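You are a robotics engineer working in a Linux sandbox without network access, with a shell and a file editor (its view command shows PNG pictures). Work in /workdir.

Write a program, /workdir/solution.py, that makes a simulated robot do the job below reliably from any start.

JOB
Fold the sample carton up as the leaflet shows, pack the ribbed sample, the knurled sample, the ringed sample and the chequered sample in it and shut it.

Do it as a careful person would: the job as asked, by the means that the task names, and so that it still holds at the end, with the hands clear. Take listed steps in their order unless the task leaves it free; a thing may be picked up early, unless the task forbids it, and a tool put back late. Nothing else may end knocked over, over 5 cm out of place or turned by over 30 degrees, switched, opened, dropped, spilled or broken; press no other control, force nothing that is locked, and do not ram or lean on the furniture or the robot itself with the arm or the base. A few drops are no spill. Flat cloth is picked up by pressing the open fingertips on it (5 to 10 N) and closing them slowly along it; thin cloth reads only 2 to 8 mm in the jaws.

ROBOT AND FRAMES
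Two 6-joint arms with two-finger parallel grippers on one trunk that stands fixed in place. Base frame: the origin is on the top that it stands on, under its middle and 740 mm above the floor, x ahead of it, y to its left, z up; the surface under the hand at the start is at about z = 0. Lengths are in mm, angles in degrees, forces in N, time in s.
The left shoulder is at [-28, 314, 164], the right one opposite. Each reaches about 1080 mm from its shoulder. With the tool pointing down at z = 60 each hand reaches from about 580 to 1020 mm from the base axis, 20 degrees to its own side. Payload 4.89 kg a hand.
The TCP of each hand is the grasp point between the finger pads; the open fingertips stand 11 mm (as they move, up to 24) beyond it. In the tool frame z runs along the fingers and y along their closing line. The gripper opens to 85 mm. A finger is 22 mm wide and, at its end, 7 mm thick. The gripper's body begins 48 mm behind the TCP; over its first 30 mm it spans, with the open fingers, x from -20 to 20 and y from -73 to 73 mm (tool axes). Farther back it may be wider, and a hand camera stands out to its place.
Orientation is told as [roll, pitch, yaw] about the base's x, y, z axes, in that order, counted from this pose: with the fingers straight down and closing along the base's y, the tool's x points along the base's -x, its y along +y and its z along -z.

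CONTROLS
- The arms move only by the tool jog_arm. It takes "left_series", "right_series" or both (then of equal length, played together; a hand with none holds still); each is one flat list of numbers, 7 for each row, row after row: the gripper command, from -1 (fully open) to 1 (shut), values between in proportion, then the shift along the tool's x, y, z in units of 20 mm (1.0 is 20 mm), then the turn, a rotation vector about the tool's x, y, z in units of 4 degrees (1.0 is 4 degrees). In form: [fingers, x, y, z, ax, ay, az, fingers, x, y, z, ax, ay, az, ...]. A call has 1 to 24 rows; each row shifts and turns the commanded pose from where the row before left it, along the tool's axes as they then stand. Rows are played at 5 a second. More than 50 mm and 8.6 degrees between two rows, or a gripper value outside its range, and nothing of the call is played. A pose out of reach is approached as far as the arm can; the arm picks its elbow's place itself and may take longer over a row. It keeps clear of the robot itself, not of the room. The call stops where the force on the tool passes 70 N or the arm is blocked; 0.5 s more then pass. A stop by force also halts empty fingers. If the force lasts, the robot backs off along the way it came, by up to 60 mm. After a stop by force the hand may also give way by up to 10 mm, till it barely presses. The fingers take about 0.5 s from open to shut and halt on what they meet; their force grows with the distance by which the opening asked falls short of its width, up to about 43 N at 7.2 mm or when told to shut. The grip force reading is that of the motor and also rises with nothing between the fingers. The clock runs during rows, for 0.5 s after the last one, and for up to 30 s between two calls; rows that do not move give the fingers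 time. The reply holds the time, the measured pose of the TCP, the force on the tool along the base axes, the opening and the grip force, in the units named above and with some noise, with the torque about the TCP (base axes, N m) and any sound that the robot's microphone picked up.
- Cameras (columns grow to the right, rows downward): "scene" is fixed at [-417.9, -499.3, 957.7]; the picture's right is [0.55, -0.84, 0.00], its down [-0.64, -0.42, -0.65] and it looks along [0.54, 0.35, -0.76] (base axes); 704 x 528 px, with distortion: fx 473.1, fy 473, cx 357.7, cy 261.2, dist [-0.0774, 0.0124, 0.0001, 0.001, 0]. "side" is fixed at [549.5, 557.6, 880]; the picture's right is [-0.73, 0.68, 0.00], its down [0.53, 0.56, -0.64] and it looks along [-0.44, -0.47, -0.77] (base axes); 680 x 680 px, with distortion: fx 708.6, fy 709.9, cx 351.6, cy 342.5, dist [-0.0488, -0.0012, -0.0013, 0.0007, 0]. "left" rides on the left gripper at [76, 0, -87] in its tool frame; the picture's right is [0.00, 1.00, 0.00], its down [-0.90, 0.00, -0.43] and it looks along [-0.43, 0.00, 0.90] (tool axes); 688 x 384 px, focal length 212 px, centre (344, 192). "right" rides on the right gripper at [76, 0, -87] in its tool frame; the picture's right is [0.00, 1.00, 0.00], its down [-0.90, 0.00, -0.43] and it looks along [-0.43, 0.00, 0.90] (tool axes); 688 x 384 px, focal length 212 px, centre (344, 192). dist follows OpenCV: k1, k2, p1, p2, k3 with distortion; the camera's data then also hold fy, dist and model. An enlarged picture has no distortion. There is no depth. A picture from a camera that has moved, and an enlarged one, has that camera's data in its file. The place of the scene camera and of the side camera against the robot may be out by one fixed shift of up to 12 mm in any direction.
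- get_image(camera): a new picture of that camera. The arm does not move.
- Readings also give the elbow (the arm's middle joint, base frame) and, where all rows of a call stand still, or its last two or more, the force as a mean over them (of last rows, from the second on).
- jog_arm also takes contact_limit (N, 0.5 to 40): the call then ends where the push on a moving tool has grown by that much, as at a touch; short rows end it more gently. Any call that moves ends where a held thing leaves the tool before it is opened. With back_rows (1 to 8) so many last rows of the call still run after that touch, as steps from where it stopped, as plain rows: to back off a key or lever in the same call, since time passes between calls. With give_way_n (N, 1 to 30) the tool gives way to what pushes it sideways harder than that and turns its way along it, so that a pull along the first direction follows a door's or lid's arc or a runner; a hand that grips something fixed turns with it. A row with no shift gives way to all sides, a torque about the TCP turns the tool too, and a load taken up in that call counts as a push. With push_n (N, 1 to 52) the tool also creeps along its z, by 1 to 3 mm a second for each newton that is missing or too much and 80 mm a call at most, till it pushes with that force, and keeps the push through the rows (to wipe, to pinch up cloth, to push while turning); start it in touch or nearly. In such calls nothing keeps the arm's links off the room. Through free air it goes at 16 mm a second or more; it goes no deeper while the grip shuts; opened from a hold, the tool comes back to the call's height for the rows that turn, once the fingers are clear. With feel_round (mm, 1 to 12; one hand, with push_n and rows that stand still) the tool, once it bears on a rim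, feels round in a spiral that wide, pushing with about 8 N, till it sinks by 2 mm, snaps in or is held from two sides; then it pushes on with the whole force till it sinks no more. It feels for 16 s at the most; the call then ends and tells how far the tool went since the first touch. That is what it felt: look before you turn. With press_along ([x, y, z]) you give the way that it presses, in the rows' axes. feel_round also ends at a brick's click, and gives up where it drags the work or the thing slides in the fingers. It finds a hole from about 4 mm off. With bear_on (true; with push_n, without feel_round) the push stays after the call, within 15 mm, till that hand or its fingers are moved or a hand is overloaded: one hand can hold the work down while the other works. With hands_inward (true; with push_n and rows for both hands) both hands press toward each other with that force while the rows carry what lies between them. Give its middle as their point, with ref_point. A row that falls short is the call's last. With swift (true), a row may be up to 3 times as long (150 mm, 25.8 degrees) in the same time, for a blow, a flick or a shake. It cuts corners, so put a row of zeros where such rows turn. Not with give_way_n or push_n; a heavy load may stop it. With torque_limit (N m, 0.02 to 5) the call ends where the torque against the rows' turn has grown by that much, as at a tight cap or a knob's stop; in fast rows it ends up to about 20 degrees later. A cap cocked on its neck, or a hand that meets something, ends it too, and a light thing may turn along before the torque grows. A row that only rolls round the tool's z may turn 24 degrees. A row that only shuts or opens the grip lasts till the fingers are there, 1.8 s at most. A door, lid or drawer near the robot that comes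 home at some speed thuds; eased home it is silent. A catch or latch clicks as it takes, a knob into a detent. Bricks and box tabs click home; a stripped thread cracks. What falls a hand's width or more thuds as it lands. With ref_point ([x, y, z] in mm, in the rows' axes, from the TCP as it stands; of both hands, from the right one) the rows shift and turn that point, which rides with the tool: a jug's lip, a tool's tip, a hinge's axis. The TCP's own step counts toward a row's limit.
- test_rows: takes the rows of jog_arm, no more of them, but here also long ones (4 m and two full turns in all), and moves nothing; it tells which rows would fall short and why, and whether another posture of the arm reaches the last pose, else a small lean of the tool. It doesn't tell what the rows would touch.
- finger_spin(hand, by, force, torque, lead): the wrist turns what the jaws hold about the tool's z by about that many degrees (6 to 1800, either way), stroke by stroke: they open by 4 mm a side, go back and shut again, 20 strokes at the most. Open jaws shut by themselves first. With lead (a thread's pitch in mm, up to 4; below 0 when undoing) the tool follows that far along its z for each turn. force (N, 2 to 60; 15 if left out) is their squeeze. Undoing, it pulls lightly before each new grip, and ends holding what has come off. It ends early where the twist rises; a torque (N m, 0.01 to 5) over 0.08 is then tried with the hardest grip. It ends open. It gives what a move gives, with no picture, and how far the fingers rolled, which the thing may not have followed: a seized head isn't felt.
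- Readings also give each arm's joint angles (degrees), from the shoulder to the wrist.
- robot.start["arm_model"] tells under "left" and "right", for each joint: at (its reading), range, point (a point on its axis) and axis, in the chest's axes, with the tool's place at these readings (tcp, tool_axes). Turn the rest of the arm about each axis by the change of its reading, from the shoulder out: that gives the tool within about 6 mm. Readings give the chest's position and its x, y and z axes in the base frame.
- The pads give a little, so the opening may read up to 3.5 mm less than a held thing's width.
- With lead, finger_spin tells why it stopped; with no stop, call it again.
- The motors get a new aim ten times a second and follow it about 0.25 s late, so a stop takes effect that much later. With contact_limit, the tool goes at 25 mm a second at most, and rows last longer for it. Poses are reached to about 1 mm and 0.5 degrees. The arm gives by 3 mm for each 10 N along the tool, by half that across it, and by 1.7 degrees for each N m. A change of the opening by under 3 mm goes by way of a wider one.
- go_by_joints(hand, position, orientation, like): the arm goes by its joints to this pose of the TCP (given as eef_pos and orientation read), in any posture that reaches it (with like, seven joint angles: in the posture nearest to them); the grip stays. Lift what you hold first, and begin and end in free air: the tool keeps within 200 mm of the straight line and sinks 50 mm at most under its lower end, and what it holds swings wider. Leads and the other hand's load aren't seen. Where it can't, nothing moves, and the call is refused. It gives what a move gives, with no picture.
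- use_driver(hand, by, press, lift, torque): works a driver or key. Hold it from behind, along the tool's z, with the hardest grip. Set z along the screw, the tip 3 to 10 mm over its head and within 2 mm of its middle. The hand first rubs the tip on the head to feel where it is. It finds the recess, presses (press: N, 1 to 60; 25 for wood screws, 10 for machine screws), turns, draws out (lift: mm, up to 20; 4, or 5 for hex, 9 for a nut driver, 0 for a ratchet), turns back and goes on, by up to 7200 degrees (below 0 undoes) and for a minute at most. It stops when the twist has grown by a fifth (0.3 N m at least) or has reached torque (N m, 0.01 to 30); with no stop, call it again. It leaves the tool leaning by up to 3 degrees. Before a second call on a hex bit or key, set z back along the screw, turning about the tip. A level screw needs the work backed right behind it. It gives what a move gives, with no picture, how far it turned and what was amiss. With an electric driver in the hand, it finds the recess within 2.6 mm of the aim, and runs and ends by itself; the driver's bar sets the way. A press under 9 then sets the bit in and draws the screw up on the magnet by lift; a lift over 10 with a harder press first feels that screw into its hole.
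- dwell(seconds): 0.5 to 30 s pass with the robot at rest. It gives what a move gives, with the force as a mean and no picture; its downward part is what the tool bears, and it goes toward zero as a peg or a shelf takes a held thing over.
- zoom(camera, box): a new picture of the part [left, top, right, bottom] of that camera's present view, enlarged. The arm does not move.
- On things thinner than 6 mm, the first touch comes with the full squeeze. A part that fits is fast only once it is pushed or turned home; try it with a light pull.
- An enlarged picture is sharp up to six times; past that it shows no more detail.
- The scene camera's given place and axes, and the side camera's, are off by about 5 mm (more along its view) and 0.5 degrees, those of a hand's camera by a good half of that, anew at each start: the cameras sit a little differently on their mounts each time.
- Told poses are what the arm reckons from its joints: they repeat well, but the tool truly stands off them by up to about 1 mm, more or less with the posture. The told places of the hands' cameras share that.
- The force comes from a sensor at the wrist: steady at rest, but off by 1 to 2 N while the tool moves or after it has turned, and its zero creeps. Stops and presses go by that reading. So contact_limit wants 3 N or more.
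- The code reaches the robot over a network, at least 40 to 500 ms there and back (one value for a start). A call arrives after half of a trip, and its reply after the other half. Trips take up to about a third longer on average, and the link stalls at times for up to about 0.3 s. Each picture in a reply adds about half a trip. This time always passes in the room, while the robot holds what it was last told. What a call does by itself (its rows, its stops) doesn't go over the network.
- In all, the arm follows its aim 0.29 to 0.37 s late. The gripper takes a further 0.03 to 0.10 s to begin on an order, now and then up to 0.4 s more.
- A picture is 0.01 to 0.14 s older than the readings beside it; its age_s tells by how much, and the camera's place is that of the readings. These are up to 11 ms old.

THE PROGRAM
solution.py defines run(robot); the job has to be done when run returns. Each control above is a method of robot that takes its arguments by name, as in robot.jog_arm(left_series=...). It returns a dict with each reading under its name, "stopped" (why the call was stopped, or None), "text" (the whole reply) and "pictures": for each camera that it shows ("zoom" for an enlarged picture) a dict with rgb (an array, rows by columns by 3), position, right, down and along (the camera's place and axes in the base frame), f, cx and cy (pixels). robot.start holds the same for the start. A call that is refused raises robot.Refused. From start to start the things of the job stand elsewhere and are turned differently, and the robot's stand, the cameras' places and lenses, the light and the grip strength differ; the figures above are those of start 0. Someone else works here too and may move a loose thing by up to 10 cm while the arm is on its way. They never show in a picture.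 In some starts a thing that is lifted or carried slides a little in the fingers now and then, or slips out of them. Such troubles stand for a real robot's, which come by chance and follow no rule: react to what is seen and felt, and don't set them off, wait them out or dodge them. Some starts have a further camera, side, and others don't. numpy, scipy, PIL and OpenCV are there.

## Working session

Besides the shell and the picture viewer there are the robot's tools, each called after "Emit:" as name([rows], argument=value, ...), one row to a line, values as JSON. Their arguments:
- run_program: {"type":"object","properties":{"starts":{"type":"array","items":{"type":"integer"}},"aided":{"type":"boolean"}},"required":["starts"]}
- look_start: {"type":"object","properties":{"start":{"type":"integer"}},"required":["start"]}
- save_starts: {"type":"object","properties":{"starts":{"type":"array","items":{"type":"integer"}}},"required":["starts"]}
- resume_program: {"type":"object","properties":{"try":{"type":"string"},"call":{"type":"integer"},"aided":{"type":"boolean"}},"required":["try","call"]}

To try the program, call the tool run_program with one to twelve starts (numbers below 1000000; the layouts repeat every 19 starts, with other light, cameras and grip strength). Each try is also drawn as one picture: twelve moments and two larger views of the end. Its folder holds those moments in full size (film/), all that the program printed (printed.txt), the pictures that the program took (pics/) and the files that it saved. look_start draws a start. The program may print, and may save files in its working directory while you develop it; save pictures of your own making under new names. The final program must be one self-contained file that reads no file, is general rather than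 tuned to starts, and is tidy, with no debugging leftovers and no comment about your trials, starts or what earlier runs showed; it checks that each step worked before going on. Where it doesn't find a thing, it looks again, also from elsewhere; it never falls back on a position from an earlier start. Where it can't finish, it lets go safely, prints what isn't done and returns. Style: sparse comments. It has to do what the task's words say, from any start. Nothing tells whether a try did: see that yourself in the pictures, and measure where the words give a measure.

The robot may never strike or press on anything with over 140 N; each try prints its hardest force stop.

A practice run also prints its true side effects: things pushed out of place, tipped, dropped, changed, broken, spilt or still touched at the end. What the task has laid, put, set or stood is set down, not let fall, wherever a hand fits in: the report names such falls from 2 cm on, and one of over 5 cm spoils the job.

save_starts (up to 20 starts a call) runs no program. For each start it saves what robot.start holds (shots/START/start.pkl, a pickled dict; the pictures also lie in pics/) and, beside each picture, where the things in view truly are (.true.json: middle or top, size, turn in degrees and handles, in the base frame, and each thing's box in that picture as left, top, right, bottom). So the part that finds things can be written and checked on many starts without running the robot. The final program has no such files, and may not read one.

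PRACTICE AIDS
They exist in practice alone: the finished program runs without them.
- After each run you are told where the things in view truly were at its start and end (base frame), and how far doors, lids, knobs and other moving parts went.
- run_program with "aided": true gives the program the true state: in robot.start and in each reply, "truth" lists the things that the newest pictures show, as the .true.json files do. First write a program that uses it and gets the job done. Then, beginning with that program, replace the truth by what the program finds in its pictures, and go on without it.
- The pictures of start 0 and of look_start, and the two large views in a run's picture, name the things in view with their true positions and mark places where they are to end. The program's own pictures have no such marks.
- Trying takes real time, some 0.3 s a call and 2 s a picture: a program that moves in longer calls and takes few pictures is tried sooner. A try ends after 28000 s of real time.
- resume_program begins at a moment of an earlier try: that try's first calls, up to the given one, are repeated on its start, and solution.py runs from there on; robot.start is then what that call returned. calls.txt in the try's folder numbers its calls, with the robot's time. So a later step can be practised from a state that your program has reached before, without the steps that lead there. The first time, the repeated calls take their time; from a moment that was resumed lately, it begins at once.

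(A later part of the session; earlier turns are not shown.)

```bash
cd /workdir && cat plan.py see.py
```

```text
POSTS = ((0, 0, 47, 4, 75), (0, 0, 80, 70, 150), (-25, 0, 55, 150, 400), (60, 420, 78, 4, 400), (60, -420, 78, 4, 400))
HOLDS = [(tool(level(cam), level(way), tilt), tilt) for tilt in (0, 15, 30, 42) for way in range(0, 360 if tilt else 1, 45)
         for cam in range(0, 360, 90)]
BEHIND_TIPS = [i for i in range(18) if i not in (0, 5)]


class Holds:
    """The ways a shut finger can press on the given spots without meeting a raised panel."""

    def __init__(self, spots, shapes):
        holds = [(V(*s) - Z * tip_corner(R, -Z)[2], R, 0., k, tilt) for k, s in enumerate(spots) for R, tilt in HOLDS
                 if tilt < 40 or s[2] > 3]
        hands = Path(x[:3] for x in holds).arm('left').hand
        free = np.min([s.gap(hands[:, BEHIND_TIPS]) - 6 for s in shapes] + [s.gap(hands + (0, 0, 8, 0)) for s in shapes], 0) > 4
        holds = [x for x, ok in zip(holds, free) if ok]
        self.spots, self.poses, self.balls = spots, Path(x[:3] for x in holds), hands[free]
        self.spot, self.tilt = np.array([x[3:] for x in holds]).T


class Task:
    """One fold: the paths that would do it, the spots that hold the carton meanwhile, the shapes it goes through."""

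    def __init__(self, name, ways, shapes, then=(), then_args=()):
        self.name, self.shapes, self.then, self.then_args = name, shapes, then, then_args
        self.then_keys = then and joined(then)
        self.ways = sorted(ways, key=lambda w: w['cost'])
        for k, w in enumerate(self.ways):
            w.update(keys=w['path'].dense(60, 25).few(12), name=(name, k))
        self.keys = joined(w['keys'] for w in self.ways)
        self.cuts = np.cumsum([0] + [len(w['keys']) for w in self.ways])
        self.holds = Holds(sorted({s for w in self.ways for s in w['spots']}), shapes)

    def partners(self, way):
        """The holds that suit a way and keep clear of its hand."""
        if 'partners' not in way:
            i = np.flatnonzero(np.isin(self.holds.spot, [self.holds.spots.index(s) for s in way['spots']]))
            for hand in way['keys'].arm('left').hand:
                i = i[gap(self.holds.balls[i], hand) > 3]
            way['partners'] = i
        return way['partners']


class Packing:
    """The grips on a sample that stands at (x, y, yaw, z), and the poses that set it into the free slots."""

    def __init__(self, name, at, shape, slots):
        self.name, self.at, self.shapes = name, at, [shape]
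        tilts = 0, 15, -15, 30, -30
        self.grips = joined(sample_pose(Z * at[3], level(90 * k), tilt) for tilt in tilts for k in range(4))
        self.puts = joined(sample_pose(p, across * s, tilt) for tilt in tilts for p, across in slots for s in (1, -1))
        grip_tilt, put_tilt = np.repeat(tilts, 4), np.repeat(tilts, 2 * len(slots))
        self.pairs = (grip_tilt[:, None] == put_tilt) & (shape.gap(self.puts.opened(54).arm('left').hand) > 0)
        self.cost = abs(put_tilt) / 2 + np.arange(len(put_tilt)) // 2 % len(slots) * 3
        self.picks = {}


def pinches(shape):
    """The ways the open fingers can straddle a raised wall to take the carton along."""
    walls = [(X * s * 82.5, Y) for s in (1, -1) if shape['side', s] > 70]
    walls += [(Y * 83, X)] * (shape['inner'] > 80 and shape['front'] > 80)
    grips = Path((p + along * d + Z * 28, tool(along * cam, along, tilt), 36.)
                 for p, along in walls for d in (0, 32, -32) for cam in (1, -1) for tilt in (0, 15, -15, 30, -30))
    return grips[shape.gap(grips.arm('left').hand) > 0]


class Planner(Cell):
    """Chooses where the carton is to lie for a fold, which hand folds and how the other holds it down."""

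    def __init__(self, robot):
        super().__init__(robot)
        self.tried, self.samples = Counter(), {}

    def carton_room(self, shape, at):
        """How far the carton, at each of these places, keeps off the things and posts around it."""
        at = np.reshape(at, (-1, 3))
        xy = (shape.rim[:, 0] + 1j * shape.rim[:, 1]) * np.exp(1j * np.radians(at[:, 2:])) + at[:, :1] + 1j * at[:, 1:2]
        z = shape.rim[:, 2]
        balls = np.stack([xy.real, xy.imag, z + 0 * xy.real, 0 * xy.real], -1).astype(np.float32)
        d = [block_gap(balls, b) for b in self.blocks] + [at[:, 0] - 5, 450 - xy.imag.max(1)]
        d += [abs(xy[:, (z > low) & (z < high)] - x - 1j * y).min(1, initial=999) - r for x, y, r, low, high in POSTS]
        return np.min(d, 0)

    def slides(self, a, b):
        n = 2 + int(max(np.hypot(*(b - a)[:2]) / 10, abs(b - a)[2] / 2))
        room = self.carton_room(self.shape, np.linspace(a, b, n))
        return room.min() >= min(7, room[0] - .5)

    def places(self):
        """The places that the carton can be slid to, nearest first, and the place before each on its way."""
        turns = np.arange(-20, 21) * 7.5 * bool(self.shape.raised)
        steps = np.stack(np.meshgrid(np.arange(-17, 18) * 20, np.arange(-19, 20) * 20, np.unique(turns)), -1).reshape(-1, 3)
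        far = np.linalg.norm(steps * (1, 1, 2.5), axis=1)
        grid = self.place + steps[far.argsort()]
        keep = ((grid > (10, -40, -110)) & (grid < (340, 340, 60))).all(1)
        keep[0] = True
        grid, far = grid[keep], np.sort(far)[keep]
        room = self.carton_room(self.shape, grid)
        grid = grid[room >= np.minimum(9, room[0] - .5 + far / 12)]
        a, b = cKDTree(grid / (20, 20, 7.5)).query_pairs(1.8, output_type='ndarray').T
        cost = np.linalg.norm((grid[a] - grid[b]) * (1, 1, 1.5), axis=1)
        far, before = dijkstra(csr_matrix((cost, (a, b)), (len(grid),) * 2), False, 0, True)
        order = far.argsort()[:np.isfinite(far).sum()]
        return grid, order[np.rint((grid[order, 2] - self.place[2]) / 7.5) % 2 == 0], before

    def fit(self, task, at, need, cross):
        """The cheapest pair of way and hold with that much room, at one place of the carton."""
        found = []
        for W, H in (('left', 'right'), ('right', 'left')):
            A = task.keys.placed(at).arm(W)
            room = np.minimum.reduceat(self.free(A), task.cuts[:-1])
            B = None
            for k in np.flatnonzero(room >= need):
                way, rows = task.ways[k], slice(task.cuts[k], task.cuts[k + 1])
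                if abs(np.diff(A.q[rows], axis=0)).max() > 120 or self.tried[way['name'], W] > 1:
                    continue
                if task.then and self.follow(task, way, W, at)[0] < need:
                    continue
                if B is None:
                    B = task.holds.poses.placed(at).arm(H)
                    held, cost = self.free(B), abs(B.q - PARK[H].arm(H).q).max(1) / 8 + task.holds.tilt / 3
                i = task.partners(way)
                crossed = (B.hand[:, -4, 1] - A.hand[rows, -4, 1].mean()) * SIDE[W]
                i = i[(held[i] >= need) & (crossed[i] < cross)]
                r = np.minimum(held[i], room[k])
                for balls in A.all[rows]:
                    r = np.minimum(r, gap(B.all[i], balls))
                    i, r = i[r >= need], r[r >= need]
                if len(i):
                    c = cost[i] + way['cost'] - 1.5 * np.minimum(r, 25) + abs(A.q[rows][0] - PARK[W].arm(W).q).max() / 8
                    c += np.clip(crossed[i] + 60, 0, 250) / 3 + 40 * self.tried[way['name'], W]
                    j = c.argmin()
                    found.append((c[j], task, W, way, task.holds.poses[i[j]], r[j]))
                    if sum(f[2] == W for f in found) >= 4:
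                        break
        for f in sorted(found, key=lambda f: f[0])[:3]:
            if self.reachable({f[2]: f[3]['path'][0].placed(at), OTHER[f[2]]: f[4].placed(at)}):
                return f

    def fit_sample(self, task, at, need, _):
        """The cheapest hand, grip and slot with that much room, at one place of the carton."""
        found = []
        for h in SIDE:
            rest = PARK[OTHER[h]].arm(OTHER[h]).all
            picks, puts = task.grips.opened(64).placed(task.at), task.puts.opened(54).placed(at)
            if h not in task.picks:
                A = picks.arm(h)
                close = np.min([self.shape.gap(to_carton(self.place, A.end))] + [block_gap(A.hand, b) for b in self.sample_blocks(task.name)], 0)
                task.picks[h] = A.q, np.minimum(np.minimum(self.free(A, self.blocks[:1]), gap(A.all, rest)), 15 + 2 * close - 99 * (close < 0))
            (q, room), B = task.picks[h], puts.arm(h)
            room = np.minimum(room[:, None], np.minimum(self.free(B), gap(B.all, rest)))
            cost = task.cost - 2 * np.minimum(room, 25) + abs(q[:, None] - B.q).max(2) / 12
            found += [(cost[i, j] + 30 * self.tried[task.name, h, i], h, i, j) for i, j in np.argwhere(task.pairs & (room >= need))]
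        for cost, h, i, j in sorted(found)[:4]:
            a, b = task.grips[i].placed(task.at).shifted(Z * 62), task.puts[j].placed(at).shifted(Z * 75)
            if min(self.best_route(h, a, b, PARK[OTHER[h]], at, True)[0], self.best_route(h, PARK[h], a, PARK[OTHER[h]], at)[0]) > 4:
                return cost, task, h, i, j

    def sample_blocks(self, but):
        return [(x, y, yaw, 23, 23, z + 18, 0) for name, (x, y, yaw, z) in self.samples.items() if name != but]

    def follow(self, task, way, W, at):
        """The best second part of a task for the hand that held the carton, and its room."""
        H = OTHER[W]
        B, stay = task.then_keys.placed(at).arm(H), way['stay'].placed(at).arm(W).all
        room = np.min([self.free(B)] + [gap(B.all, balls) for balls in stay], 0).reshape(len(task.then), -1).min(1)
        turn = abs(B.q - self.at[H].arm(H).q).max(1).reshape(len(task.then), -1)[:, 0]
        upright = task.then_keys.R[:, 2, 2].reshape(len(task.then), -1)[:, 0] ** 2
        return room.max(), (turn / 20 - np.minimum(room, 22) - 15 * upright).argsort()

    def reachable(self, goals):
        return any(all(self.best_route(h, PARK[h], goals[h], other)[0] > 6 for h, other in ((a, PARK[b]), (b, goals[a])))
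                   for a, b in (('left', 'right'), ('right', 'left')))

    def plan(self, tasks, fit, moves):
        """The nearest place of the carton at which one of the tasks can be done, and the way there."""
        tried = self.place[None], [0], None
        for need, cross, most in ((max(2, 8 - 3 * moves), 60 + 50 * moves, 1), (14, 40, 260), (8, 60, 600), (4, 140, 600), (1, 500, 2000)):
            grid, order, before = tried = tried if most == 1 or tried[2] is not None else self.places()
            room = [np.min([self.carton_room(s, grid[order]) for s in t.shapes], 0) for t in tasks]
            fits = np.array(room) > np.where(np.array(order) > 0, 10, 3)
            for k in np.flatnonzero(fits.any(0))[:most]:
                found = [f for f in (fit(t, grid[order[k]], need, cross) for t, ok in zip(tasks, fits[:, k]) if ok) if f]
                if found:
                    way = [order[k]]
                    while way[0]:
                        way.insert(0, before[way[0]])
                    return min(found, key=lambda f: f[0])[1:], grid[way]
        raise Failed('the arms cannot get at the %s' % (tasks[0].name,))

    def straighten(self, way):
        """The same way of the carton in few legs and even steps."""
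        out, i = [way[0]], 0
        while i < len(way) - 1:
            j = max(j for j in range(i + 1, len(way)) if j == i + 1 or self.slides(way[i], way[j]))
            n = 1 + int(max(np.hypot(*(way[j] - way[i])[:2]) / 14, abs(way[j] - way[i])[2] / 3))
            out += list(np.linspace(way[i], way[j], n + 1)[1:])
            i = j
        return out

    def grip_for(self, way):
        """The hand and grip that take the carton farthest along its way, and how far."""
        grips = pinches(self.shape) if self.shape.raised else Holds(BASE_SPOTS, [self.shape]).poses
        found = []
        for h in SIDE:
            arms = [grips.placed(at).arm(h) for at in way]
            parked = PARK[OTHER[h]].arm(OTHER[h]).all
            room = np.array([np.minimum(self.free(A), gap(A.all, parked)) for A in arms])
            smooth = abs(np.diff([A.q for A in [arms[0]] + arms], axis=0)).max(2) < 40
            good = np.cumprod((room > 6) & smooth, 0)
            cost = -99 * good.sum(0) - np.minimum(np.where(good, room, 99).min(0), 25) - 60 * grips.R[:, 2, 2] ** 2
            cost += abs(arms[0].q - self.at[h].arm(h).q).max(1) / 10
            if not self.shape.raised:
                cost += np.linalg.norm(grips.tip[:, :2], axis=1) / 2
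            found += [(cost[i], h, grips[i], good[:, i].sum()) for i in cost.argsort()[:6]]
        for _, h, grip, n in sorted(found, key=lambda f: f[0]):
            if n > 1 and self.best_route(h, PARK[h], grip.placed(self.place), PARK[OTHER[h]])[0] > 4:
                return h, grip, n
        raise Failed('no hand can move the carton')


# Pictures

EYE = V(76, 0, -87)
LENS = np.array([[0, 1, 0], [-.903, 0, -.43], [-.43, 0, .903]])
SAMPLES = 'ribbed', 'knurled', 'ringed', 'chequered'


def view_pose(eye, cam):
    """The shut hand with its camera at eye, looking down past the fingers."""
    R = tool(level(cam), -level(cam), 10)
    return pose(eye + R @ (Z * 24 - EYE), R)


def behind_balls(eye, points, balls):
    c = balls[:, :3] - eye
    miss = dot(c, c) - balls[:, 3] ** 2
    far = np.linalg.norm(points - eye, axis=1)[:, None]
    t = (points - eye) / far @ c.T
    return ((miss > 0) & (miss < t * t) & (t > 0) & (t < far)).any(1)


class View:
    def __init__(self, h, picture, balls):
        self.hand, self.picture, self.balls = h, picture, balls
```

```bash
cd /workdir && cat job.py aid.py dbg.py
```

```text
class Eyes(Planner):
    """Keeps up with where things are."""

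    def picture(self, h, points=None):
        """A picture from a hand, enlarged round the points if any are given."""
        balls = np.vstack([self.read(k).arm(k).all[0] for k in SIDE] + [MAST])
        if points is None:
            return View(h, self.robot.get_image(camera=h)['pictures'][h], balls)
        whole, at = self.robot.start['pictures'][h], self.read(h)
        p = (points - at.tcp[0] - at.R[0] @ EYE) @ at.R[0] @ LENS.T
        size = V(*whole['rgb'].shape[1::-1])
        p = np.clip(p[:, :2] / p[:, 2:] * whole['f'] + (whole['cx'], whole['cy']), 0, size)
        half = size / 2 * min(1, ((np.ptp(p, axis=0) + 44) / size).max())
        middle = np.clip((p.min(0) + p.max(0)) / 2, half, size - half)
        box = np.rint(np.r_[middle - half, middle + half]).astype(int).tolist()
        return View(h, self.robot.zoom(camera=h, box=box)['pictures']['zoom'], balls)

    def viewpoints(self, points, yaw, hands=SIDE, turns=(0, 180)):
        """Poses from which a hand sees most of the points, the best first."""
        middle, found = (points.min(0) + points.max(0)) / 2 * (1, 1, 0), []
        shifts = [V(x, y, z) for z in (0, 70) for x, y in ((0, 0), (50, 0), (-50, 0), (0, 70), (0, -70), (100, 0))]
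        options = [(d, turn + off, np.linalg.norm(d) / 5 + abs(off) / 2) for d in shifts for turn in turns for off in (0, 22, -22, 45, -45)]
        poses = joined(view_pose(middle + Z * 330 + d, yaw + turn) for d, turn, _ in options)
        for h in hands:
            A, room = poses.arm(h), self.room(h, poses, PARK[OTHER[h]], self.place)
            travel = abs(A.q - self.at[h].arm(h).q).max(1)
            for i in np.flatnonzero(room > 14):
                eye = poses.tcp[i] + poses.R[i] @ EYE
                p = (points - eye) @ poses.R[i] @ LENS.T
                seen = (abs(p[:, :2] / p[:, 2:]) < (1.5, .85)).all(1) & ~behind_balls(eye, points, np.vstack([A.all[i], MAST]))
                found.append((options[i][2] + travel[i] / 10 - min(room[i], 35) / 2 - 300 * seen.mean(), h, poses[i]))
        return [f[1:] for f in sorted(found, key=lambda f: f[0])]

    def view(self, points, viewpoints):
        """Goes to the first of the viewpoints that can be got to and takes a picture of the points."""
        for h, goal in viewpoints[:6]:
            try:
                self.arrange({h: goal, OTHER[h]: PARK[OTHER[h]]})
                return self.picture(h, points)
            except Failed:
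                self.retreat()
        raise Failed('no hand gets to a place to look from')

    def overview(self, shift=0 * Z):
        views = []
        for x, high in ((420, 600), (150, 520)):
            self.arrange({h: view_pose(V(x, 230 * s - 30, high) + shift, 180) for h, s in SIDE.items()})
            views += [self.picture(h) for h in SIDE]
        return views

    def survey(self):
        self.blocks = [(500, 0, 0, 250, 600, 280, 0)]
        self.must({h: at.shifted(Z * max(0, 345 - at.tip[0, 2])) for h, at in self.at.items()})
        self.take_stock(self.overview())
        rim, views = to_base(self.place, self.shape.rim), []
        for h in SIDE:
            for turns in ((0,), (90, 270), (180,)):
                viewpoints = self.viewpoints(rim, self.place[2], [h], turns)
                if viewpoints:
                    views.append(self.view(rim, viewpoints))
        self.calibrate(views)

    def look(self, creases=()):
        """Looks down on the carton and measures its place and the given creases."""
        rim = to_base(self.place, self.shape.rim)
        self.measure(self.view(rim, self.viewpoints(rim, self.place[2])), creases)


class Job(Eyes):
    def approach(self, goals):
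        """Brings the hands over their goals, and down if the carton is still where it was seen."""
        self.arrange({**PARK, **{h: g.shifted(Z * 62) for h, g in goals.items()}})
        self.confirm([self.picture(h) for h in goals])
        self.lower(goals)

    def moved_to(self, place):
        """Notes the carton's new place and that of the samples in it."""
        for name, (x, y, yaw, z) in self.samples.items():
            p = to_carton(self.place, V(x, y, z))
            if abs(p[:2]).max() < 80:
                self.samples[name] = V(*to_base(place, p)[:2], yaw + place[2] - self.place[2], z)
        self.place = place

    def carry(self, way):
        """Slides the carton over the table: by a wall if one stands, else under a pressing finger."""
        way = self.straighten(way)
        h, grip, n = self.grip_for(way)
        if self.shape.raised:
            held = pose(grip.tip[0], grip.R[0], 7.5 if abs(grip.tip[0, 1] - 83) < 1 else 0)
            self.approach({h: grip.placed(self.place)})
            self.must({h: held[[0, 0, 0]].placed(self.place)})
            if not 1 < self.width(h) - held.w[0] < 6:
                raise Failed('the wall is not between the fingers')
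        else:
            grip, held = grip.shifted(Z * 3), grip.shifted(-Z * 6)
            self.approach({h: grip.placed(self.place)})
            self.must({h: held[[0, 0]].placed(self.place)}, step=1.2)
        self.must({h: joined(held.placed(at) for at in [*way[:n], way[n - 1]])})
        self.moved_to(way[n - 1])
        self.must({h: (grip[[0, 0]] + grip.shifted(Z * 50)).placed(self.place)})

    def position(self, tasks, fit):
        """Moves the carton till one of the tasks can be done; tells how."""
        for moves in range(8):
            how, route = self.plan(tasks, fit, moves)
            if len(route) == 1:
                return how
            self.carry(route)
            self.look()
        raise Failed('the carton cannot be brought into reach')

    def prepare(self, tasks):
        """Places the carton, holds it down and brings the other hand to the start of one of the tasks."""
        task, W, way, hold, _ = self.position(tasks, self.fit)
        self.tried[way['name'], W] += 1
        path, hold = way['path'].placed(self.place), hold.placed(self.place)
        self.approach({W: path[0], OTHER[W]: hold.shifted(Z * 2.5)})
        if 'fall short' in self.robot.test_rows(**{W + '_series': path.few(20).rows()})['text']:
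            raise Failed('the fold is out of reach')
        self.hold(OTHER[W], 40 if hold.tip[0, 2] < 30 else 20)
        return task, W, way

    def ahead(self, d):
        return rv(Z, self.place[2]) @ d

    def fold_panel(self, task, W, way):
        out, args = self.ahead(PANELS[task.name][2]), way['args']
        fold = fold_path(*args, way['top']).placed(self.place)
        if self.shape[task.name] < 25:
            d, over = self.bear(W, pry_path(*args).placed(self.place)[0], out, 17)
            self.must({W: pry_path(*args, over).placed(self.place).shifted(d)})
            fold = fold.shifted(d)
        self.must({W: fold + fold[[-1, -1]]})
        # A crease that is held bent springs back less; the flap is to stay springy.
        self.dwell(.5 if task.name == 'flap' else 9)
        self.must({W: fold[[-3, -5, -7, -8, -9]] + fold[-9].shifted(out * 6 + Z * 50)})

    def fold_ear(self, task, W, way):
        self.must({W: way['path'][1:].placed(self.place)})

    def stand_front(self, task, W, way):
        u, R = way['args']
        args = V(u, 141.7, 1.5), Y, 3.8 + front_edge(u), R
        d, over = self.bear(W, pry_path(*args).placed(self.place)[0], self.ahead(Y), 16)
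        stand = stand_path(u, R)
        self.must({W: (pry_path(*args, over, 45) + stand[0].shifted(Z * 3) + stand).placed(self.place).shifted(d)})

    def roll_front(self, task, W, way):
        """Rolls the front wall over the ears; the other hand then presses on its top till both tabs click home."""
        H, roll = OTHER[W], way['path'].placed(self.place)
        self.clicks = 0
        self.must({W: roll[1:]})
        self.shape = self.shape.but(DOUBLE_WALL)
        self.release()
        press = task.then[self.follow(task, way, W, self.place)[1][0]].placed(self.place)
        self.arrange({H: press})
        for w in (5, 11, 2):
            idle = self.force(H)[2]
            for dz in range(9, 31, 3):
                self.must({H: press.shifted(-Z * dz)[[0, 0]]}, step=1.5)
                if self.force(H)[2] - idle > 33:
                    break
            self.must({H: press})
            if self.clicks >= 2:
                break
            self.grip(W, w)
        self.grip(W, 34)
        self.must({W: self.at[W].shifted(-self.at[W].R[0, :, 2] * 60)})

    def raise_lid(self, task, W, way):
        path = way['path'].placed(self.place)
        self.must({W: path[1:5]}, step=20)
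        if self.width(W) < 1:
            raise Failed('the wing is not between the fingers')
        self.must({W: path[5:26]})
        self.dwell(8)
        self.must({W: path[26:]})

    def shut_lid(self, task, W, way):
        """One hand brings the lid down, wings inside; the other lets go of the front wall and tucks the flap in."""
        H = OTHER[W]
        lid = lambda *angles: joined(lid_pose(*way['args'], a) for a in angles).placed(self.place)
        self.must({W: way['path'][1:].placed(self.place)})
        self.release()
        self.shape = task.shapes[-1]
        k = self.follow(task, way, W, self.place)[1][0]
        tuck = lambda angles: joined(tuck_pose(*task.then_args[k], a, f) for a, f in angles).placed(self.place)
        self.arrange({H: task.then[k][0].placed(self.place)})
        self.must({W: lid(58, 60, 62, 64, 66, 68, 68)})
        self.must({H: tuck([(68, 25)]).shifted(Z * 8) + tuck((68, f) for f in (25, 40, 50, 58, 66, 74, 74, 82, 90, 96, 102, 102))})
        down = 70, 72, 74, 76, 78, 79, 79
        self.must({W: lid(*down), H: tuck((a, 102) for a in down)})
        self.must({H: self.at[H].shifted(self.ahead(Y * 20 + Z * 6))}, step=7)
        self.must({W: lid(82, 85, 88, 90, 92, 92)})
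        at = self.at[W]
        self.must({W: at.shifted(self.ahead(-Y * 6)) + at.shifted(-at.R[0, :, 2] * 70)}, step=10)

    def fold(self, creases, least, make_task, act, after):
        """Works at the creases till each is seen to stand at the least angle or more."""
        for _ in range(3 + 2 * len(creases)):
            todo = [name for name in creases if self.shape[name] < least]
            if not todo:
                return
            try:
                task, W, way = self.prepare([make_task(self.shape, name) for name in todo])
                act(task, W, way)
                self.release()
                self.shape = self.shape.but(after(task.name))
            except Failed as why:
                print('Trying again:', why)
                self.retreat()
            self.look([*{name for crease in creases for name in after(crease)}])
        if any(self.shape[name] < least for name in creases):
            raise Failed('the card does not stay folded')

    def slot_of(self, name):
        u, v, z = to_carton(self.place, self.samples[name][[0, 1, 3]])
        return next((k for k, (p, _) in enumerate(SLOTS) if abs(p - (u, v, z)).max() < 9), None)

    def holding(self, h):
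        if not 40 < self.width(h) < 50:
            raise Failed('the sample is not between the fingers')

    def pack_sample(self, name):
        taken = [to_carton(self.place, V(*b[:2], 0)) for b in self.sample_blocks(name)]
        slots = [(p, across) for p, across in SLOTS if all(abs(p - t)[:2].max() > 45 for t in taken)]
        task, h, i, j = self.position([Packing(name, self.samples[name], self.shape, slots)], self.fit_sample)
        self.tried[name, h, i] += 1
        grip, put = task.grips[i], task.puts[j].placed(self.place)
        self.arrange({**PARK, h: grip.opened(64).placed(self.samples[name]).shifted(Z * 62)})
        self.spot_sample(self.picture(h), name)
        self.lower({h: grip.opened(64).placed(self.samples[name])})
        self.grip(h, 36)
        self.holding(h)
        self.loaded, put = h, put.opened(36)
        self.must({h: self.at[h].shifted(Z * 20)}, step=10, carrying=True)
        self.arrange({h: put.shifted(Z * 75)})
        self.holding(h)
        self.check_load(self.picture(h), name)
        self.must({h: put.shifted(Z * 30)}, step=22, carrying=True)
        self.play({h: put.shifted(-Z * 5)}, step=2, contact_limit=3, carrying=True)
        self.loaded = None
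        self.must({h: self.at[h].shifted(Z * .5).opened(54)[[0, 0, 0]]})
        self.must({h: self.at[h].shifted(Z * 75)}, step=25)

    def pack(self):
        for _ in range(12):
            todo = [name for name in SAMPLES if self.slot_of(name) is None]
            if not todo:
                return
            try:
                self.pack_sample(todo[0])
            except Failed as why:
                print('Trying again:', why)
                self.retreat()
            self.look()
            self.find_sample(todo[0])
        raise Failed('not all samples are in the carton')

    def steps(self):
        sides, wings = ([(name, s) for s in (1, -1)] for name in ('side', 'wing'))
        ears = [('ear', s, t) for s in (1, -1) for t in (1, -1)]
        side_up = lambda name: {name: 86, ('ear', name[1], 1): -10, ('ear', name[1], -1): -10}
        return {
            'find the carton and the samples': self.survey,
            'fold up the sides': lambda: self.fold(sides, 80, side_task, self.fold_panel, side_up),
            'turn in the ears': lambda: self.fold(ears, 68, ear_task, self.fold_ear, lambda name: {name: 83}),
            'raise the front wall': lambda: self.fold(['front'], 10, stand_task, self.stand_front, lambda _: {'front': 16, 'top': 7, 'inner': 7}),
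            'roll the front wall over': lambda: self.fold(['front'], 82, roll_task, self.roll_front, lambda _: DOUBLE_WALL),
            'crease the flap': lambda: self.fold(['flap'], 42, flap_task, self.fold_panel, lambda name: {name: 53}),
            'crease the wings': lambda: self.fold(wings, 86, wing_task, self.fold_panel, lambda name: {name: 93}),
            'raise the back wall': lambda: self.fold(['back'], 42, lift_task, self.raise_lid, lambda name: {name: 55, 'lid': 0}),
            'pack the samples': self.pack,
            'shut the lid': lambda: self.fold(['lid'], 85, shut_task, self.shut_lid, lambda _: {'back': 89, 'lid': 91, 'flap': 88})}


DOUBLE_WALL = {'front': 90, 'top': 90, 'inner': 90, **{('side', s): 90 for s in (1, -1)}, **{('ear', s, 1): 90 for s in (1, -1)}}


def run(robot):
    job = Job(robot)
    steps = job.steps()
    try:
        for title in list(steps):
            steps[title]()
            del steps[title]
    except (Failed, robot.Refused) as why:
        print('Not done: %s. Reason: %s.' % ('; '.join(steps), why))
        job.retreat()


def true_samples(b):
    for n in SAMPLES:
        t = b.robot.known.get(n + ' sample')
        if t:
            old = b.samples.get(n); yaw = t['yaw'] if old is None else old[2] + (t['yaw'] - old[2] + 45) % 90 - 45
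            b.samples[n] = V(*t['centre'][:2], yaw, t['foot_top_z'][0])
def take_stock(b, views):
    b.place = pl(b.robot.start); b.blocks = min(LAYS, key=lambda l: np.abs(V(*l[0]) - b.place).sum())[1]; true_samples(b)
    save(b, 'stock', views); log(b, 'stock', b.place)
def calibrate(b, views):
    save(b, 'calib', views); p = pl(b.robot.now)
    if p is not None and not DRY: b.place = p
    log(b, 'calibrated', len(views), b.place)
def measure(b, view, creases):
    save(b, 'look', [view], creases=creases)
    if DRY: return
    r = b.robot.now; p = pl(r); P = parts(r)
    log(b, 'look', view.hand[0], p, 'off', p - b.place, angles(r), 'Fmax %.0f' % b.robot.fmax); b.place = p; b.robot.fmax = 0
    b.shape = b.shape.but({k: P[n]['now'] for k, n in NAMES.items() if n in P and (k in creases or k in b.shape.folds)})
def confirm(b, views):
    save(b, 'hover', views); p = pl(b.robot.now)
    if not DRY and p is not None and abs(p - b.place).max() > 3: raise Failed('MOVED %s' % (p - b.place))
def spot_sample(b, view, name):
    save(b, 'spot', [view], name=name); old = b.samples[name]
    if not DRY: true_samples(b)
    if np.hypot(*(b.samples[name] - old)[:2]) > 12: raise Failed('SAMPLE MOVED %s' % (b.samples[name] - old))
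def check_load(b, view, name):
    save(b, 'load', [view], name=name)
    if DRY: b.samples[name] = V(*b.at[view.hand].tip[0, :2], 0, 3)
def find_sample(b, name):
    if not DRY: true_samples(b)
    log(b, '  samples', {n[:2]: to_carton(b.place, s[[0, 1, 3]]).round().tolist() for n, s in b.samples.items() if np.hypot(*(s[:2] - b.place[:2])) < 200})
for f in (take_stock, calibrate, measure, confirm, spot_sample, check_load, find_sample): setattr(Eyes, f.__name__, f)


import pickle, time
np.set_printoptions(precision=1, suppress=True, linewidth=200)
DRY = False
LAYS=[((20.0, 165.0, -15.0), [(410.0, 188.0, -100.0, 210.0, 96.5, 270.0, 146.0), (199.1, -230.9, -154.9, 158.0, 45.0, 25.0, 0.0)]), ((167.0, 182.0, -30.0), [(478.0, 69.0, -104.0, 210.0, 96.5, 270.0, 146.0), (289.3, -255.1, -168.1, 158.0, 45.0, 25.0, 0.0)]), ((72.0, 180.0, -24.0), [(449.0, 85.0, -80.0, 210.0, 96.5, 270.0, 146.0), (287.6, -299.3, 29.4, 158.0, 45.0, 25.0, 0.0)]), ((35.0, 168.0, 4.0), [(425.0, 103.0, -81.0, 210.0, 96.5, 270.0, 146.0), (133.3, -263.7, 170.4, 158.0, 45.0, 25.0, 0.0)]), ((41.0, 228.0, 17.0), [(454.0, 117.0, -88.0, 210.0, 96.5, 270.0, 146.0), (213.1, -295.5, -77.3, 158.0, 45.0, 25.0, 0.0)]), ((175.0, 230.0, -6.0), [(480.0, 76.0, -91.0, 210.0, 96.5, 270.0, 146.0), (166.0, -232.5, 148.5, 158.0, 45.0, 25.0, 0.0)]), ((210.0, 164.0, -1.0), [(453.0, 102.0, -86.0, 210.0, 96.5, 270.0, 146.0), (309.6, -293.2, 159.5, 158.0, 45.0, 25.0, 0.0)]), ((47.0, 225.0, -29.0), [(385.0, 34.0, -100.0, 210.0, 96.5, 270.0, 146.0), (130.7, -290.5, -8.8, 158.0, 45.0, 25.0, 0.0)]), ((89.0, 235.0, 25.0), [(400.0, 143.0, -83.0, 210.0, 96.5, 270.0, 146.0), (253.0, -264.9, 61.2, 158.0, 45.0, 25.0, 0.0)]), ((83.0, 182.0, -22.0), [(461.0, 125.0, -90.0, 210.0, 96.5, 270.0, 146.0), (298.6, -253.9, -164.5, 158.0, 45.0, 25.0,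 0.0)]), ((80.0, 219.0, -2.0), [(443.0, 68.0, -72.0, 210.0, 96.5, 270.0, 146.0), (159.5, -274.2, 3.3, 158.0, 45.0, 25.0, 0.0)]), ((110.0, 233.0, -13.0), [(443.0, 93.0, -88.0, 210.0, 96.5, 270.0, 146.0), (290.3, -269.0, -28.8, 158.0, 45.0, 25.0, 0.0)]), ((72.0, 182.0, -12.0), [(492.0, 83.0, -75.0, 210.0, 96.5, 270.0, 146.0), (282.5, -291.5, 168.9, 158.0, 45.0, 25.0, 0.0)]), ((37.0, 165.0, -8.0), [(390.0, 105.0, -97.0, 210.0, 96.5, 270.0, 146.0), (206.3, -242.9, -26.3, 158.0, 45.0, 25.0, 0.0)]), ((15.0, 216.0, -7.0), [(437.0, 119.0, -100.0, 210.0, 96.5, 270.0, 146.0), (152.0, -231.7, -171.7, 158.0, 45.0, 25.0, 0.0)]), ((171.0, 216.0, 12.0), [(426.0, 121.0, -77.0, 210.0, 96.5, 270.0, 146.0), (230.2, -247.8, -3.5, 158.0, 45.0, 25.0, 0.0)]), ((102.0, 204.0, 11.0), [(453.0, 14.0, -99.0, 210.0, 96.5, 270.0, 146.0), (116.5, -241.1, -177.5, 158.0, 45.0, 25.0, 0.0)]), ((66.0, 236.0, 34.0), [(465.0, 109.0, -91.0, 210.0, 96.5, 270.0, 146.0), (291.6, -219.8, -160.2, 158.0, 45.0, 25.0, 0.0)]), ((29.0, 201.0, 11.0), [(450.0, 109.0, -78.0, 210.0, 96.5, 270.0, 146.0), (150.3, -244.8, 164.5, 158.0, 45.0, 25.0, 0.0)])]
NAMES = {'front': 'front wall', 'top': 'wall top', 'inner': 'inner wall', 'back': 'back wall', 'lid': 'lid', 'flap': 'lid flap'}
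for s, c in ((1, 'left'), (-1, 'right')):
    NAMES['side', s] = c + ' side'; NAMES['wing', s] = c + ' lid wing'; NAMES['ear', s, 1] = c + ' front ear'; NAMES['ear', s, -1] = c + ' back ear'
def parts(r): return {t['name'].replace('sample carton ', ''): t for t in r.get('truth', [])}
def angles(r): return ' '.join('%s=%.0f' % (''.join(w[0] for w in k.split()) if k != 'lid' else k, t['now']) for k, t in sorted(parts(r).items()) if abs(t.get('now', 0)) > 2)
def pl(r):
    t = parts(r).get('sample carton')
    return t and V(*t['centre'][:2], t['yaw'] % 360 - 180)

import builtins
def print(*a):
    if DRY or str(a[0]).startswith('Not done'): builtins.print(*a)
    if not DRY:
        with open('log.txt', 'a') as f: builtins.print(*a, file=f)

class Spy:
    """wraps the robot: remembers the newest reply and all truth seen"""
    def __init__(s, robot): s.r = robot; s.start = robot.start; s.Refused = robot.Refused; s.now = robot.start; s.n = 0; s.known = parts(robot.start); s.fmax = 0
    def __getattr__(s, k):
        def f(**a):
            r = getattr(s.r, k)(**a); s.now = r; s.n += 1; s.known.update(parts(r))
            if r.get('stopped') and 'changed by' not in r['stopped']: print('   STOP', s.n, r['stopped'][:90])
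            if r.get('heard'): print('   heard', s.n, r['heard'])
            for h in SIDE:
                if h + '_wrist_force' in r and k == 'jog_arm' and h + '_series' in a and 'push_n' not in a: s.fmax = max(s.fmax, np.linalg.norm(r[h + '_wrist_force']))
            return r
        return f

def log(b, *a):
    print('[%d t%.0f]' % (b.robot.n, b.last['time_s']), *a)
def wrap(cls, name, before=None, after=None):
    f = getattr(cls, name)
    def g(b, *a, **k):
        if before: before(b, *a, **k)
        t = time.process_time(); r = f(b, *a, **k); b.cpu = time.process_time() - t
        if after: after(b, r, *a, **k)
        return r
    setattr(cls, name, g)
def keep(b, v, *a):
    v.truth = b.robot.now.get('truth'); v.n = b.robot.n; v.at = {h: tuple(b.read(h))[0] for h in SIDE}
def save(b, kind, views, **more):
    if DRY: return
    pickle.dump(dict(kind=kind, place=b.place, folds=b.shape.folds, samples=dict(b.samples), blocks=b.blocks, known=b.robot.known, more=more,
                     views=[dict(hand=v.hand, balls=v.balls, truth=v.truth, at=v.at, n=v.n, picture={k: v.picture[k] for k in ('rgb', 'position', 'right', 'down', 'along', 'f', 'cx', 'cy')}) for v in views]),
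                open('d%03d_%s.pkl' % (b.robot.n, kind), 'wb'))
wrap(Eyes, 'picture', after=keep)
wrap(Planner, 'plan', after=lambda b, r, *a: log(b, 'plan', r[0][0].name, r[0][1], r[1][-1], 'cost %.0f room %.0f' % (r[0][2]['cost'], r[0][4]) if len(r[0]) == 5 else r[0][0].grips.R[r[0][2], :, 2], 'legs %d cpu %.0f' % (len(r[1]), b.cpu)))
wrap(Cell, 'bear', after=lambda b, r, *a: log(b, '  bear', to_carton((0, 0, b.place[2]), r[0]), '%.0f N' % (r[1] * 4)))
_run = run
def run(robot):
    r = Spy(robot)
    try: _run(r)
    except Exception:
        import traceback; print('Not done', traceback.format_exc()[-700:])
    print('END', r.n, angles({'truth': list(r.known.values())}))
```

```bash
cd /workdir; cat e.py res.py res_tab.py mkres.py lg.sh; ls runs | tail -30; cut -c1-150 runs/056*/log.txt | head -70
```

```text
def run(robot):
    b, step = resumed(robot); np.set_printoptions(formatter={'float': '{:.1f}'.format})
    mk, act, rows = {3: (stand_task, b.stand_front, 3), 4: (roll_task, b.roll_front, 24)}[step]
    task, W, way = b.prepare([mk(b.shape, 'front')])
    builtins.print(W, b.place, 'u', way['path'].tip[0], 'z', way['path'].R[0, :, 2], 'x', way['path'].R[0, :, 0], 'hold', to_carton(b.place, b.at[OTHER[W]].tip[0]))
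    trace(b, rows=rows); act(task, W, way)

def resumed(robot):
    lay, place, folds, samples, step, _ = RES[min(RES, key=lambda t: abs(t - robot.start['time_s']))]
    b = Job(Spy(robot)); b.blocks = LAYS[lay][1]; b.place = V(*place); b.shape = Shape(folds); b.samples = {k: V(*v) for k, v in samples.items()}
    for h in SIDE:
        if b.width(h) < 3.5: b.at[h] = b.read(h, 0.)
        if h not in robot.start['pictures']: robot.start['pictures'][h] = dict(f=212.2, cx=344., cy=192., rgb=np.zeros((384, 688, 3)))
    p = pl(robot.start)
    if p is not None: b.place = p
    return b, step
def trace(b, keys='fw wt iw', rows=24):
    """logs after every call; rows < 24 splits the paths"""
    play = b.play
    def one(paths, **k):
        r = play(paths, **k); a = ' '.join(x for x in angles(b.last).split() if x.split('=')[0] in keys.split()); p = pl(b.last)
        builtins.print(b.robot.n, *['%s %s F%s w%.1f' % (h[0], to_carton(b.place, b.read(h).tip[0]), (rv(Z, -b.place[2]) @ b.force(h)).round().astype(int), b.width(h)) for h in paths],
                       '' if p is None or abs(p - b.place).max() < 2 else 'MOVED %s' % to_carton((0, 0, b.place[2]), p - b.place), a, b.last.get('heard') or '', (r or '')[:60])
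        return r
    def split(paths, **k):
        if rows >= 24 or len(paths) > 1 or k: return one(paths, **k)
        (h, p), = paths.items()
        for i in range(0, len(p), rows):
            r = one({h: p[i:i + rows]})
            if r: return r
    b.play = split
def untrace(b): del b.play
RES = {}
RES[509.5] = (7, [41.0, 165.0, -92.0], {('side', 1): 87.5, ('ear', 1, 1): 85.0, ('ear', 1, -1): 82.9, ('side', -1): 87.6, ('ear', -1, -1): 82.7, ('ear', -1, 1): 86.1, 'front': 16.2, 'top': 7, 'inner': 7}, {'ribbed': [242.0, -308.0, 84.0, 7.0], 'knurled': [167.0, -296.0, 79.0, 7.0], 'ringed': [92.0, -284.0, 83.0, 7.0], 'chequered': [17.0, -273.0, 79.0, 7.0]}, 4, '053_start26 call 192')
RES[394.6] = (6, [118.0, 144.0, 29.0], {('side', -1): 87.5, ('ear', -1, 1): 83, ('ear', -1, -1): 84.9, ('side', 1): 87.6, ('ear', 1, 1): 83.7, ('ear', 1, -1): 84.4}, {'ribbed': [204.0, -254.0, -108.0, 7.0], 'knurled': [275.0, -281.0, -113.0, 7.0], 'ringed': [346.0, -307.0, -109.0, 7.0], 'chequered': [418.0, -334.0, -112.0, 7.0]}, 3, '053_start25 call 167')
RES[459.0] = (8, [91.0, 165.0, -33.0], {('side', 1): 87.1, ('ear', 1, 1): 86.1, ('ear', 1, -1): 82.4, ('side', -1): 84.9, ('ear', -1, -1): 84.6, ('ear', -1, 1): 84.9}, {'ribbed': [307.0, -166.0, 154.0, 7.0], 'knurled': [271.0, -233.0, 149.0, 7.0], 'ringed': [234.0, -300.0, 153.0, 7.0], 'chequered': [197.0, -366.0, 150.0, 7.0]}, 3, '053_start27 call 195')
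RES[453.7] = (10, [100.0, 130.0, 27.0], {('side', 1): 87.5, ('ear', 1, 1): 83.1, ('ear', 1, -1): 84.5, ('side', -1): 86.3, ('ear', -1, -1): 86.8, ('ear', -1, 1): 85.4, 'front': 16, 'top': 7, 'inner': 7}, {'ribbed': [272.0, -268.0, 96.0, 7.0], 'knurled': [196.0, -272.0, 91.0, 7.0], 'ringed': [120.0, -276.0, 95.0, 7.0], 'chequered': [44.0, -281.0, 92.0, 7.0]}, 4, '053_start29 call 194')
import sys,pickle,re,glob,os
# mkres.py run start lookcall step  -> adds state to res_tab.py ; resume at lookcall-1
run,start,call,step=sys.argv[1:5]; call=int(call); D=f'runs/{run}_start{start}'
d=pickle.load(open(f'{D}/d{call:03d}_look.pkl','rb'))
t=[l.split()[1] for l in open(D+'/calls.txt') if l.split()[0]==str(call-1)][0]
extra=sys.argv[5] if len(sys.argv)>5 else '{}'
row=(int(start)%19,d['place'].tolist(),{**d['folds'],**eval(extra)},{k:v.tolist() for k,v in d['samples'].items()},int(step),f'{run}_start{start} call {call-1}')
open('res_tab.py','a').write(f'RES[{t}] = {row}\n'); print(row[-1],t,row[2])
# lg.sh run start from_pattern [n]
awk "/$3/{f=1} f" runs/$1_start$2/log.txt | sed -E 's/ (lbe|lfe|rbe|rfe|ls|rs)=[-0-9]+//g; s/cpu [0-9]+//; s/stopped in row//; s/; the comm.*//; s/ +/ /g; s/\. / /g; s/\.\]/]/g' | grep -v '^Trying again: *[0-9]' | cut -c1-120 | head -${4:-20}
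039_start1
040_start1
041_start1
042_start1
043_start1
044_start1
045_start1
046_start1
047_start1
048_start1
049_start1
050_start1
051_start1
052_start1
053_start19
053_start20
053_start21
053_start22
053_start23
053_start24
053_start25
053_start26
053_start27
053_start28
053_start29
053_start30
054_start26
055_start25
056_start25
057_start26
[0 t395] plan front left [118.0 144.0 29.0] cost 30 room 20 legs 1 cpu 0
[14 t418]   bear [-0.6 0.3 -1.5] 17 N
```

```bash
cd /workdir && cut -c1-150 runs/056*/printed.txt | head -50; echo; cut -c1-150 runs/055*/printed.txt | head -50
```

```text
left [118.0 144.0 29.0] u [-36.4 214.7 7.5] z [0.5 0.0 -0.9] x [0.0 -1.0 0.0] hold [0.8 -29.6 2.2]
9 l [-36.7 215.2 2.2] F[0 0 0] w0.0    
10 l [-36.8 215.2 2.1] F[2 1 8] w0.0    
11 l [-36.8 215.1 2.2] F[0 0 0] w0.0    
12 l [-37.0 207.9 2.0] F[1 1 0] w0.0    stopped in row 6 (left hand): the force on the tool changed 
13 l [-37.0 207.9 2.1] F[-1 13  3] w0.0    
14 l [-37.0 207.8 2.1] F[-3 17  4] w0.0    
15 l [-37.0 207.6 4.1] F[-3 16  0] w0.0    
16 l [-36.8 205.3 16.2] F[-1 15  2] w0.0  iw=8 wt=8  
17 l [-36.7 197.4 33.7] F[-1 14  4] w0.0  iw=22 wt=15  
18 l [-36.2 197.6 46.4] F[ 0  0 -1] w0.0  iw=5  
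19 l [-36.8 215.0 3.7] F[0 0 0] w0.0  iw=5  
20 l [-36.5 207.1 8.7] F[-1 13  1] w0.0  iw=8  
21 l [-36.5 201.0 27.3] F[ 0 17  6] w0.0  iw=20 wt=9  
22 l [-36.9 186.9 49.4] F[0 0 0] w0.0  iw=5  
23 l [-36.9 169.0 71.6] F[0 0 0] w0.0  iw=5  
24 l [-36.9 151.5 84.4] F[ 0  0 -1] w0.0  iw=5  
25 l [-37.0 192.2 56.3] F[1 0 0] w0.0  iw=5  
26 l [-37.0 211.3 43.3] F[0 0 0] w0.0  iw=5  

left [118.0 144.0 29.0] u [-36.4 214.7 7.5] z [0.5 0.0 -0.9] x [0.0 -1.0 0.0] hold [0.8 -29.7 2.2]
9 l [-37.5 215.2 1.9] F[1 0 2] w0.0    
10 l [-37.5 215.3 1.8] F[2 1 7] w0.0    
11 l [-37.6 215.3 1.8] F[1 0 1] w0.0    
12 l [-36.8 208.5 2.1] F[0 2 0] w0.0    stopped in row 6 (left hand): the force on the tool changed 
13 l [-36.9 208.4 2.2] F[-1 12  3] w0.0    
14 l [-36.9 208.3 2.3] F[-3 17  3] w0.0    
15 l [-36.8 208.0 3.2] F[-3 16  0] w0.0    
16 l [-37.0 205.9 16.1] F[-1 15  2] w0.0  iw=8 wt=8  
17 l [-37.0 197.8 33.5] F[ 0 16  5] w0.0  iw=22 wt=15  
18 l [-36.6 198.1 46.1] F[0 0 0] w0.0  iw=5  
19 l [-36.9 214.8 3.8] F[0 0 0] w0.0  iw=5  
20 l [-37.0 207.4 8.2] F[-2 10  1] w0.0  iw=8  
21 l [-36.8 202.3 27.2] F[1 7 1] w0.0  iw=17 wt=9  
22 l [-36.3 190.1 51.1] F[0 0 0] w0.0  iw=6  
23 l [-37.1 171.8 74.2] F[0 0 0] w0.0  iw=6  
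24 l [-36.8 154.8 88.4] F[0 0 0] w0.0  iw=6  
25 l [-37.0 191.9 56.1] F[0 0 0] w0.0  iw=6  
26 l [-36.6 211.5 42.6] F[0 0 0] w0.0 MOVED [1.8 1.3 0.0] iw=6  
```

```bash
cd /workdir && for s in 21 23 24 29; do echo == $s; sh lg.sh 053 $s 'plan back' 9; done
```

```text
== 21
[364 t846] plan back right [139 153 17] cost 0 room 17 legs 2 
[374 t866] look l [141 153 17] off [2 0 0] bw=-3 llw=93 lid=2 lf=54 rlw=94 Fmax 2
[374 t866] plan back right [141 153 17] cost 0 room 17 legs 1 
Trying again: the fold is out of reach
[384 t882] look l [141 153 17] off [0 0 0] bw=-3 llw=93 lid=2 lf=54 rlw=94 Fmax 4
[384 t882] plan back right [141 153 17] cost 0 room 19 legs 1 
Trying again: the holding finger is not on the carton
 STOP 393 1 (left hand): the arm was blocked (arm near the robot's body)
[397 t904] look l [141 153 17] off [0 0 0] bw=-3 llw=93 lid=2 lf=54 rlw=94 Fmax 3
== 23
[326 t766] plan back right [ 93 174 29] cost 0 room 18 legs 1 
Trying again: the holding finger is not on the carton
 STOP 335 1 (left hand): the arm was blocked (arm near the robot's body)
 STOP 336 1 (left hand): the arm was blocked (arm near the robot's body)
[339 t788] look l [ 93 174 29] off [0 0 0] llw=94 rlw=94 Fmax 6
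[339 t788] plan back right [ 93 174 29] cost 15 room 18 legs 1 
Trying again: the holding finger is not on the carton
 STOP 348 1 (left hand): the arm was blocked (arm near the robot's body)
 STOP 349 1 (left hand): the arm was blocked (hand on something outside)
== 24
[322 t848] plan back right [118 147 36] cost 0 room 20 legs 1 
[338 t898] look l [120 147 37] off [2 0 1] bw=38 iw=52 llw=94 lf=55 rlw=91 Fmax 11
[338 t898] plan back right [120 147 37] cost 0 room 20 legs 1 
Trying again: MOVED [-12 25 -3]
[346 t919] look l [108 172 34] off [-12 25 -3] bw=38 iw=52 llw=94 lf=55 rlw=91 Fmax 5
[346 t919] plan back right [108 172 34] cost 15 room 19 legs 1 
Trying again: there is no clear way for the arms
[348 t922] look l [108 172 34] off [0 0 0] bw=38 iw=52 llw=94 lf=55 rlw=91 Fmax 6
[348 t922] plan back right [108 172 34] cost 15 room 19 legs 1 
== 29
[280 t641] plan back right [119 126 34] cost 0 room 20 legs 3 
[290 t661] look l [119 125 34] off [ 0 -1 0] iw=58 llw=93 rlw=94 Fmax 5
[290 t661] plan back right [119 125 34] cost 0 room 20 legs 1 
[306 t702] look l [120 125 34] off [1 0 0] bw=37 iw=58 llw=93 lf=54 rlw=91 Fmax 14
[306 t702] plan back right [120 125 34] cost 0 room 20 legs 1 
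[321 t742] look l [122 126 34] off [2 1 0] bw=36 iw=58 llw=85 lf=33 rlw=90 Fmax 18
[321 t742] plan back right [122 126 34] cost 0 room 11 legs 1 
 STOP 330 1 (left hand): the arm was blocked (hand on something outside)
 STOP 331 1 (left hand): the arm was blocked (arm near the robot's body)
```

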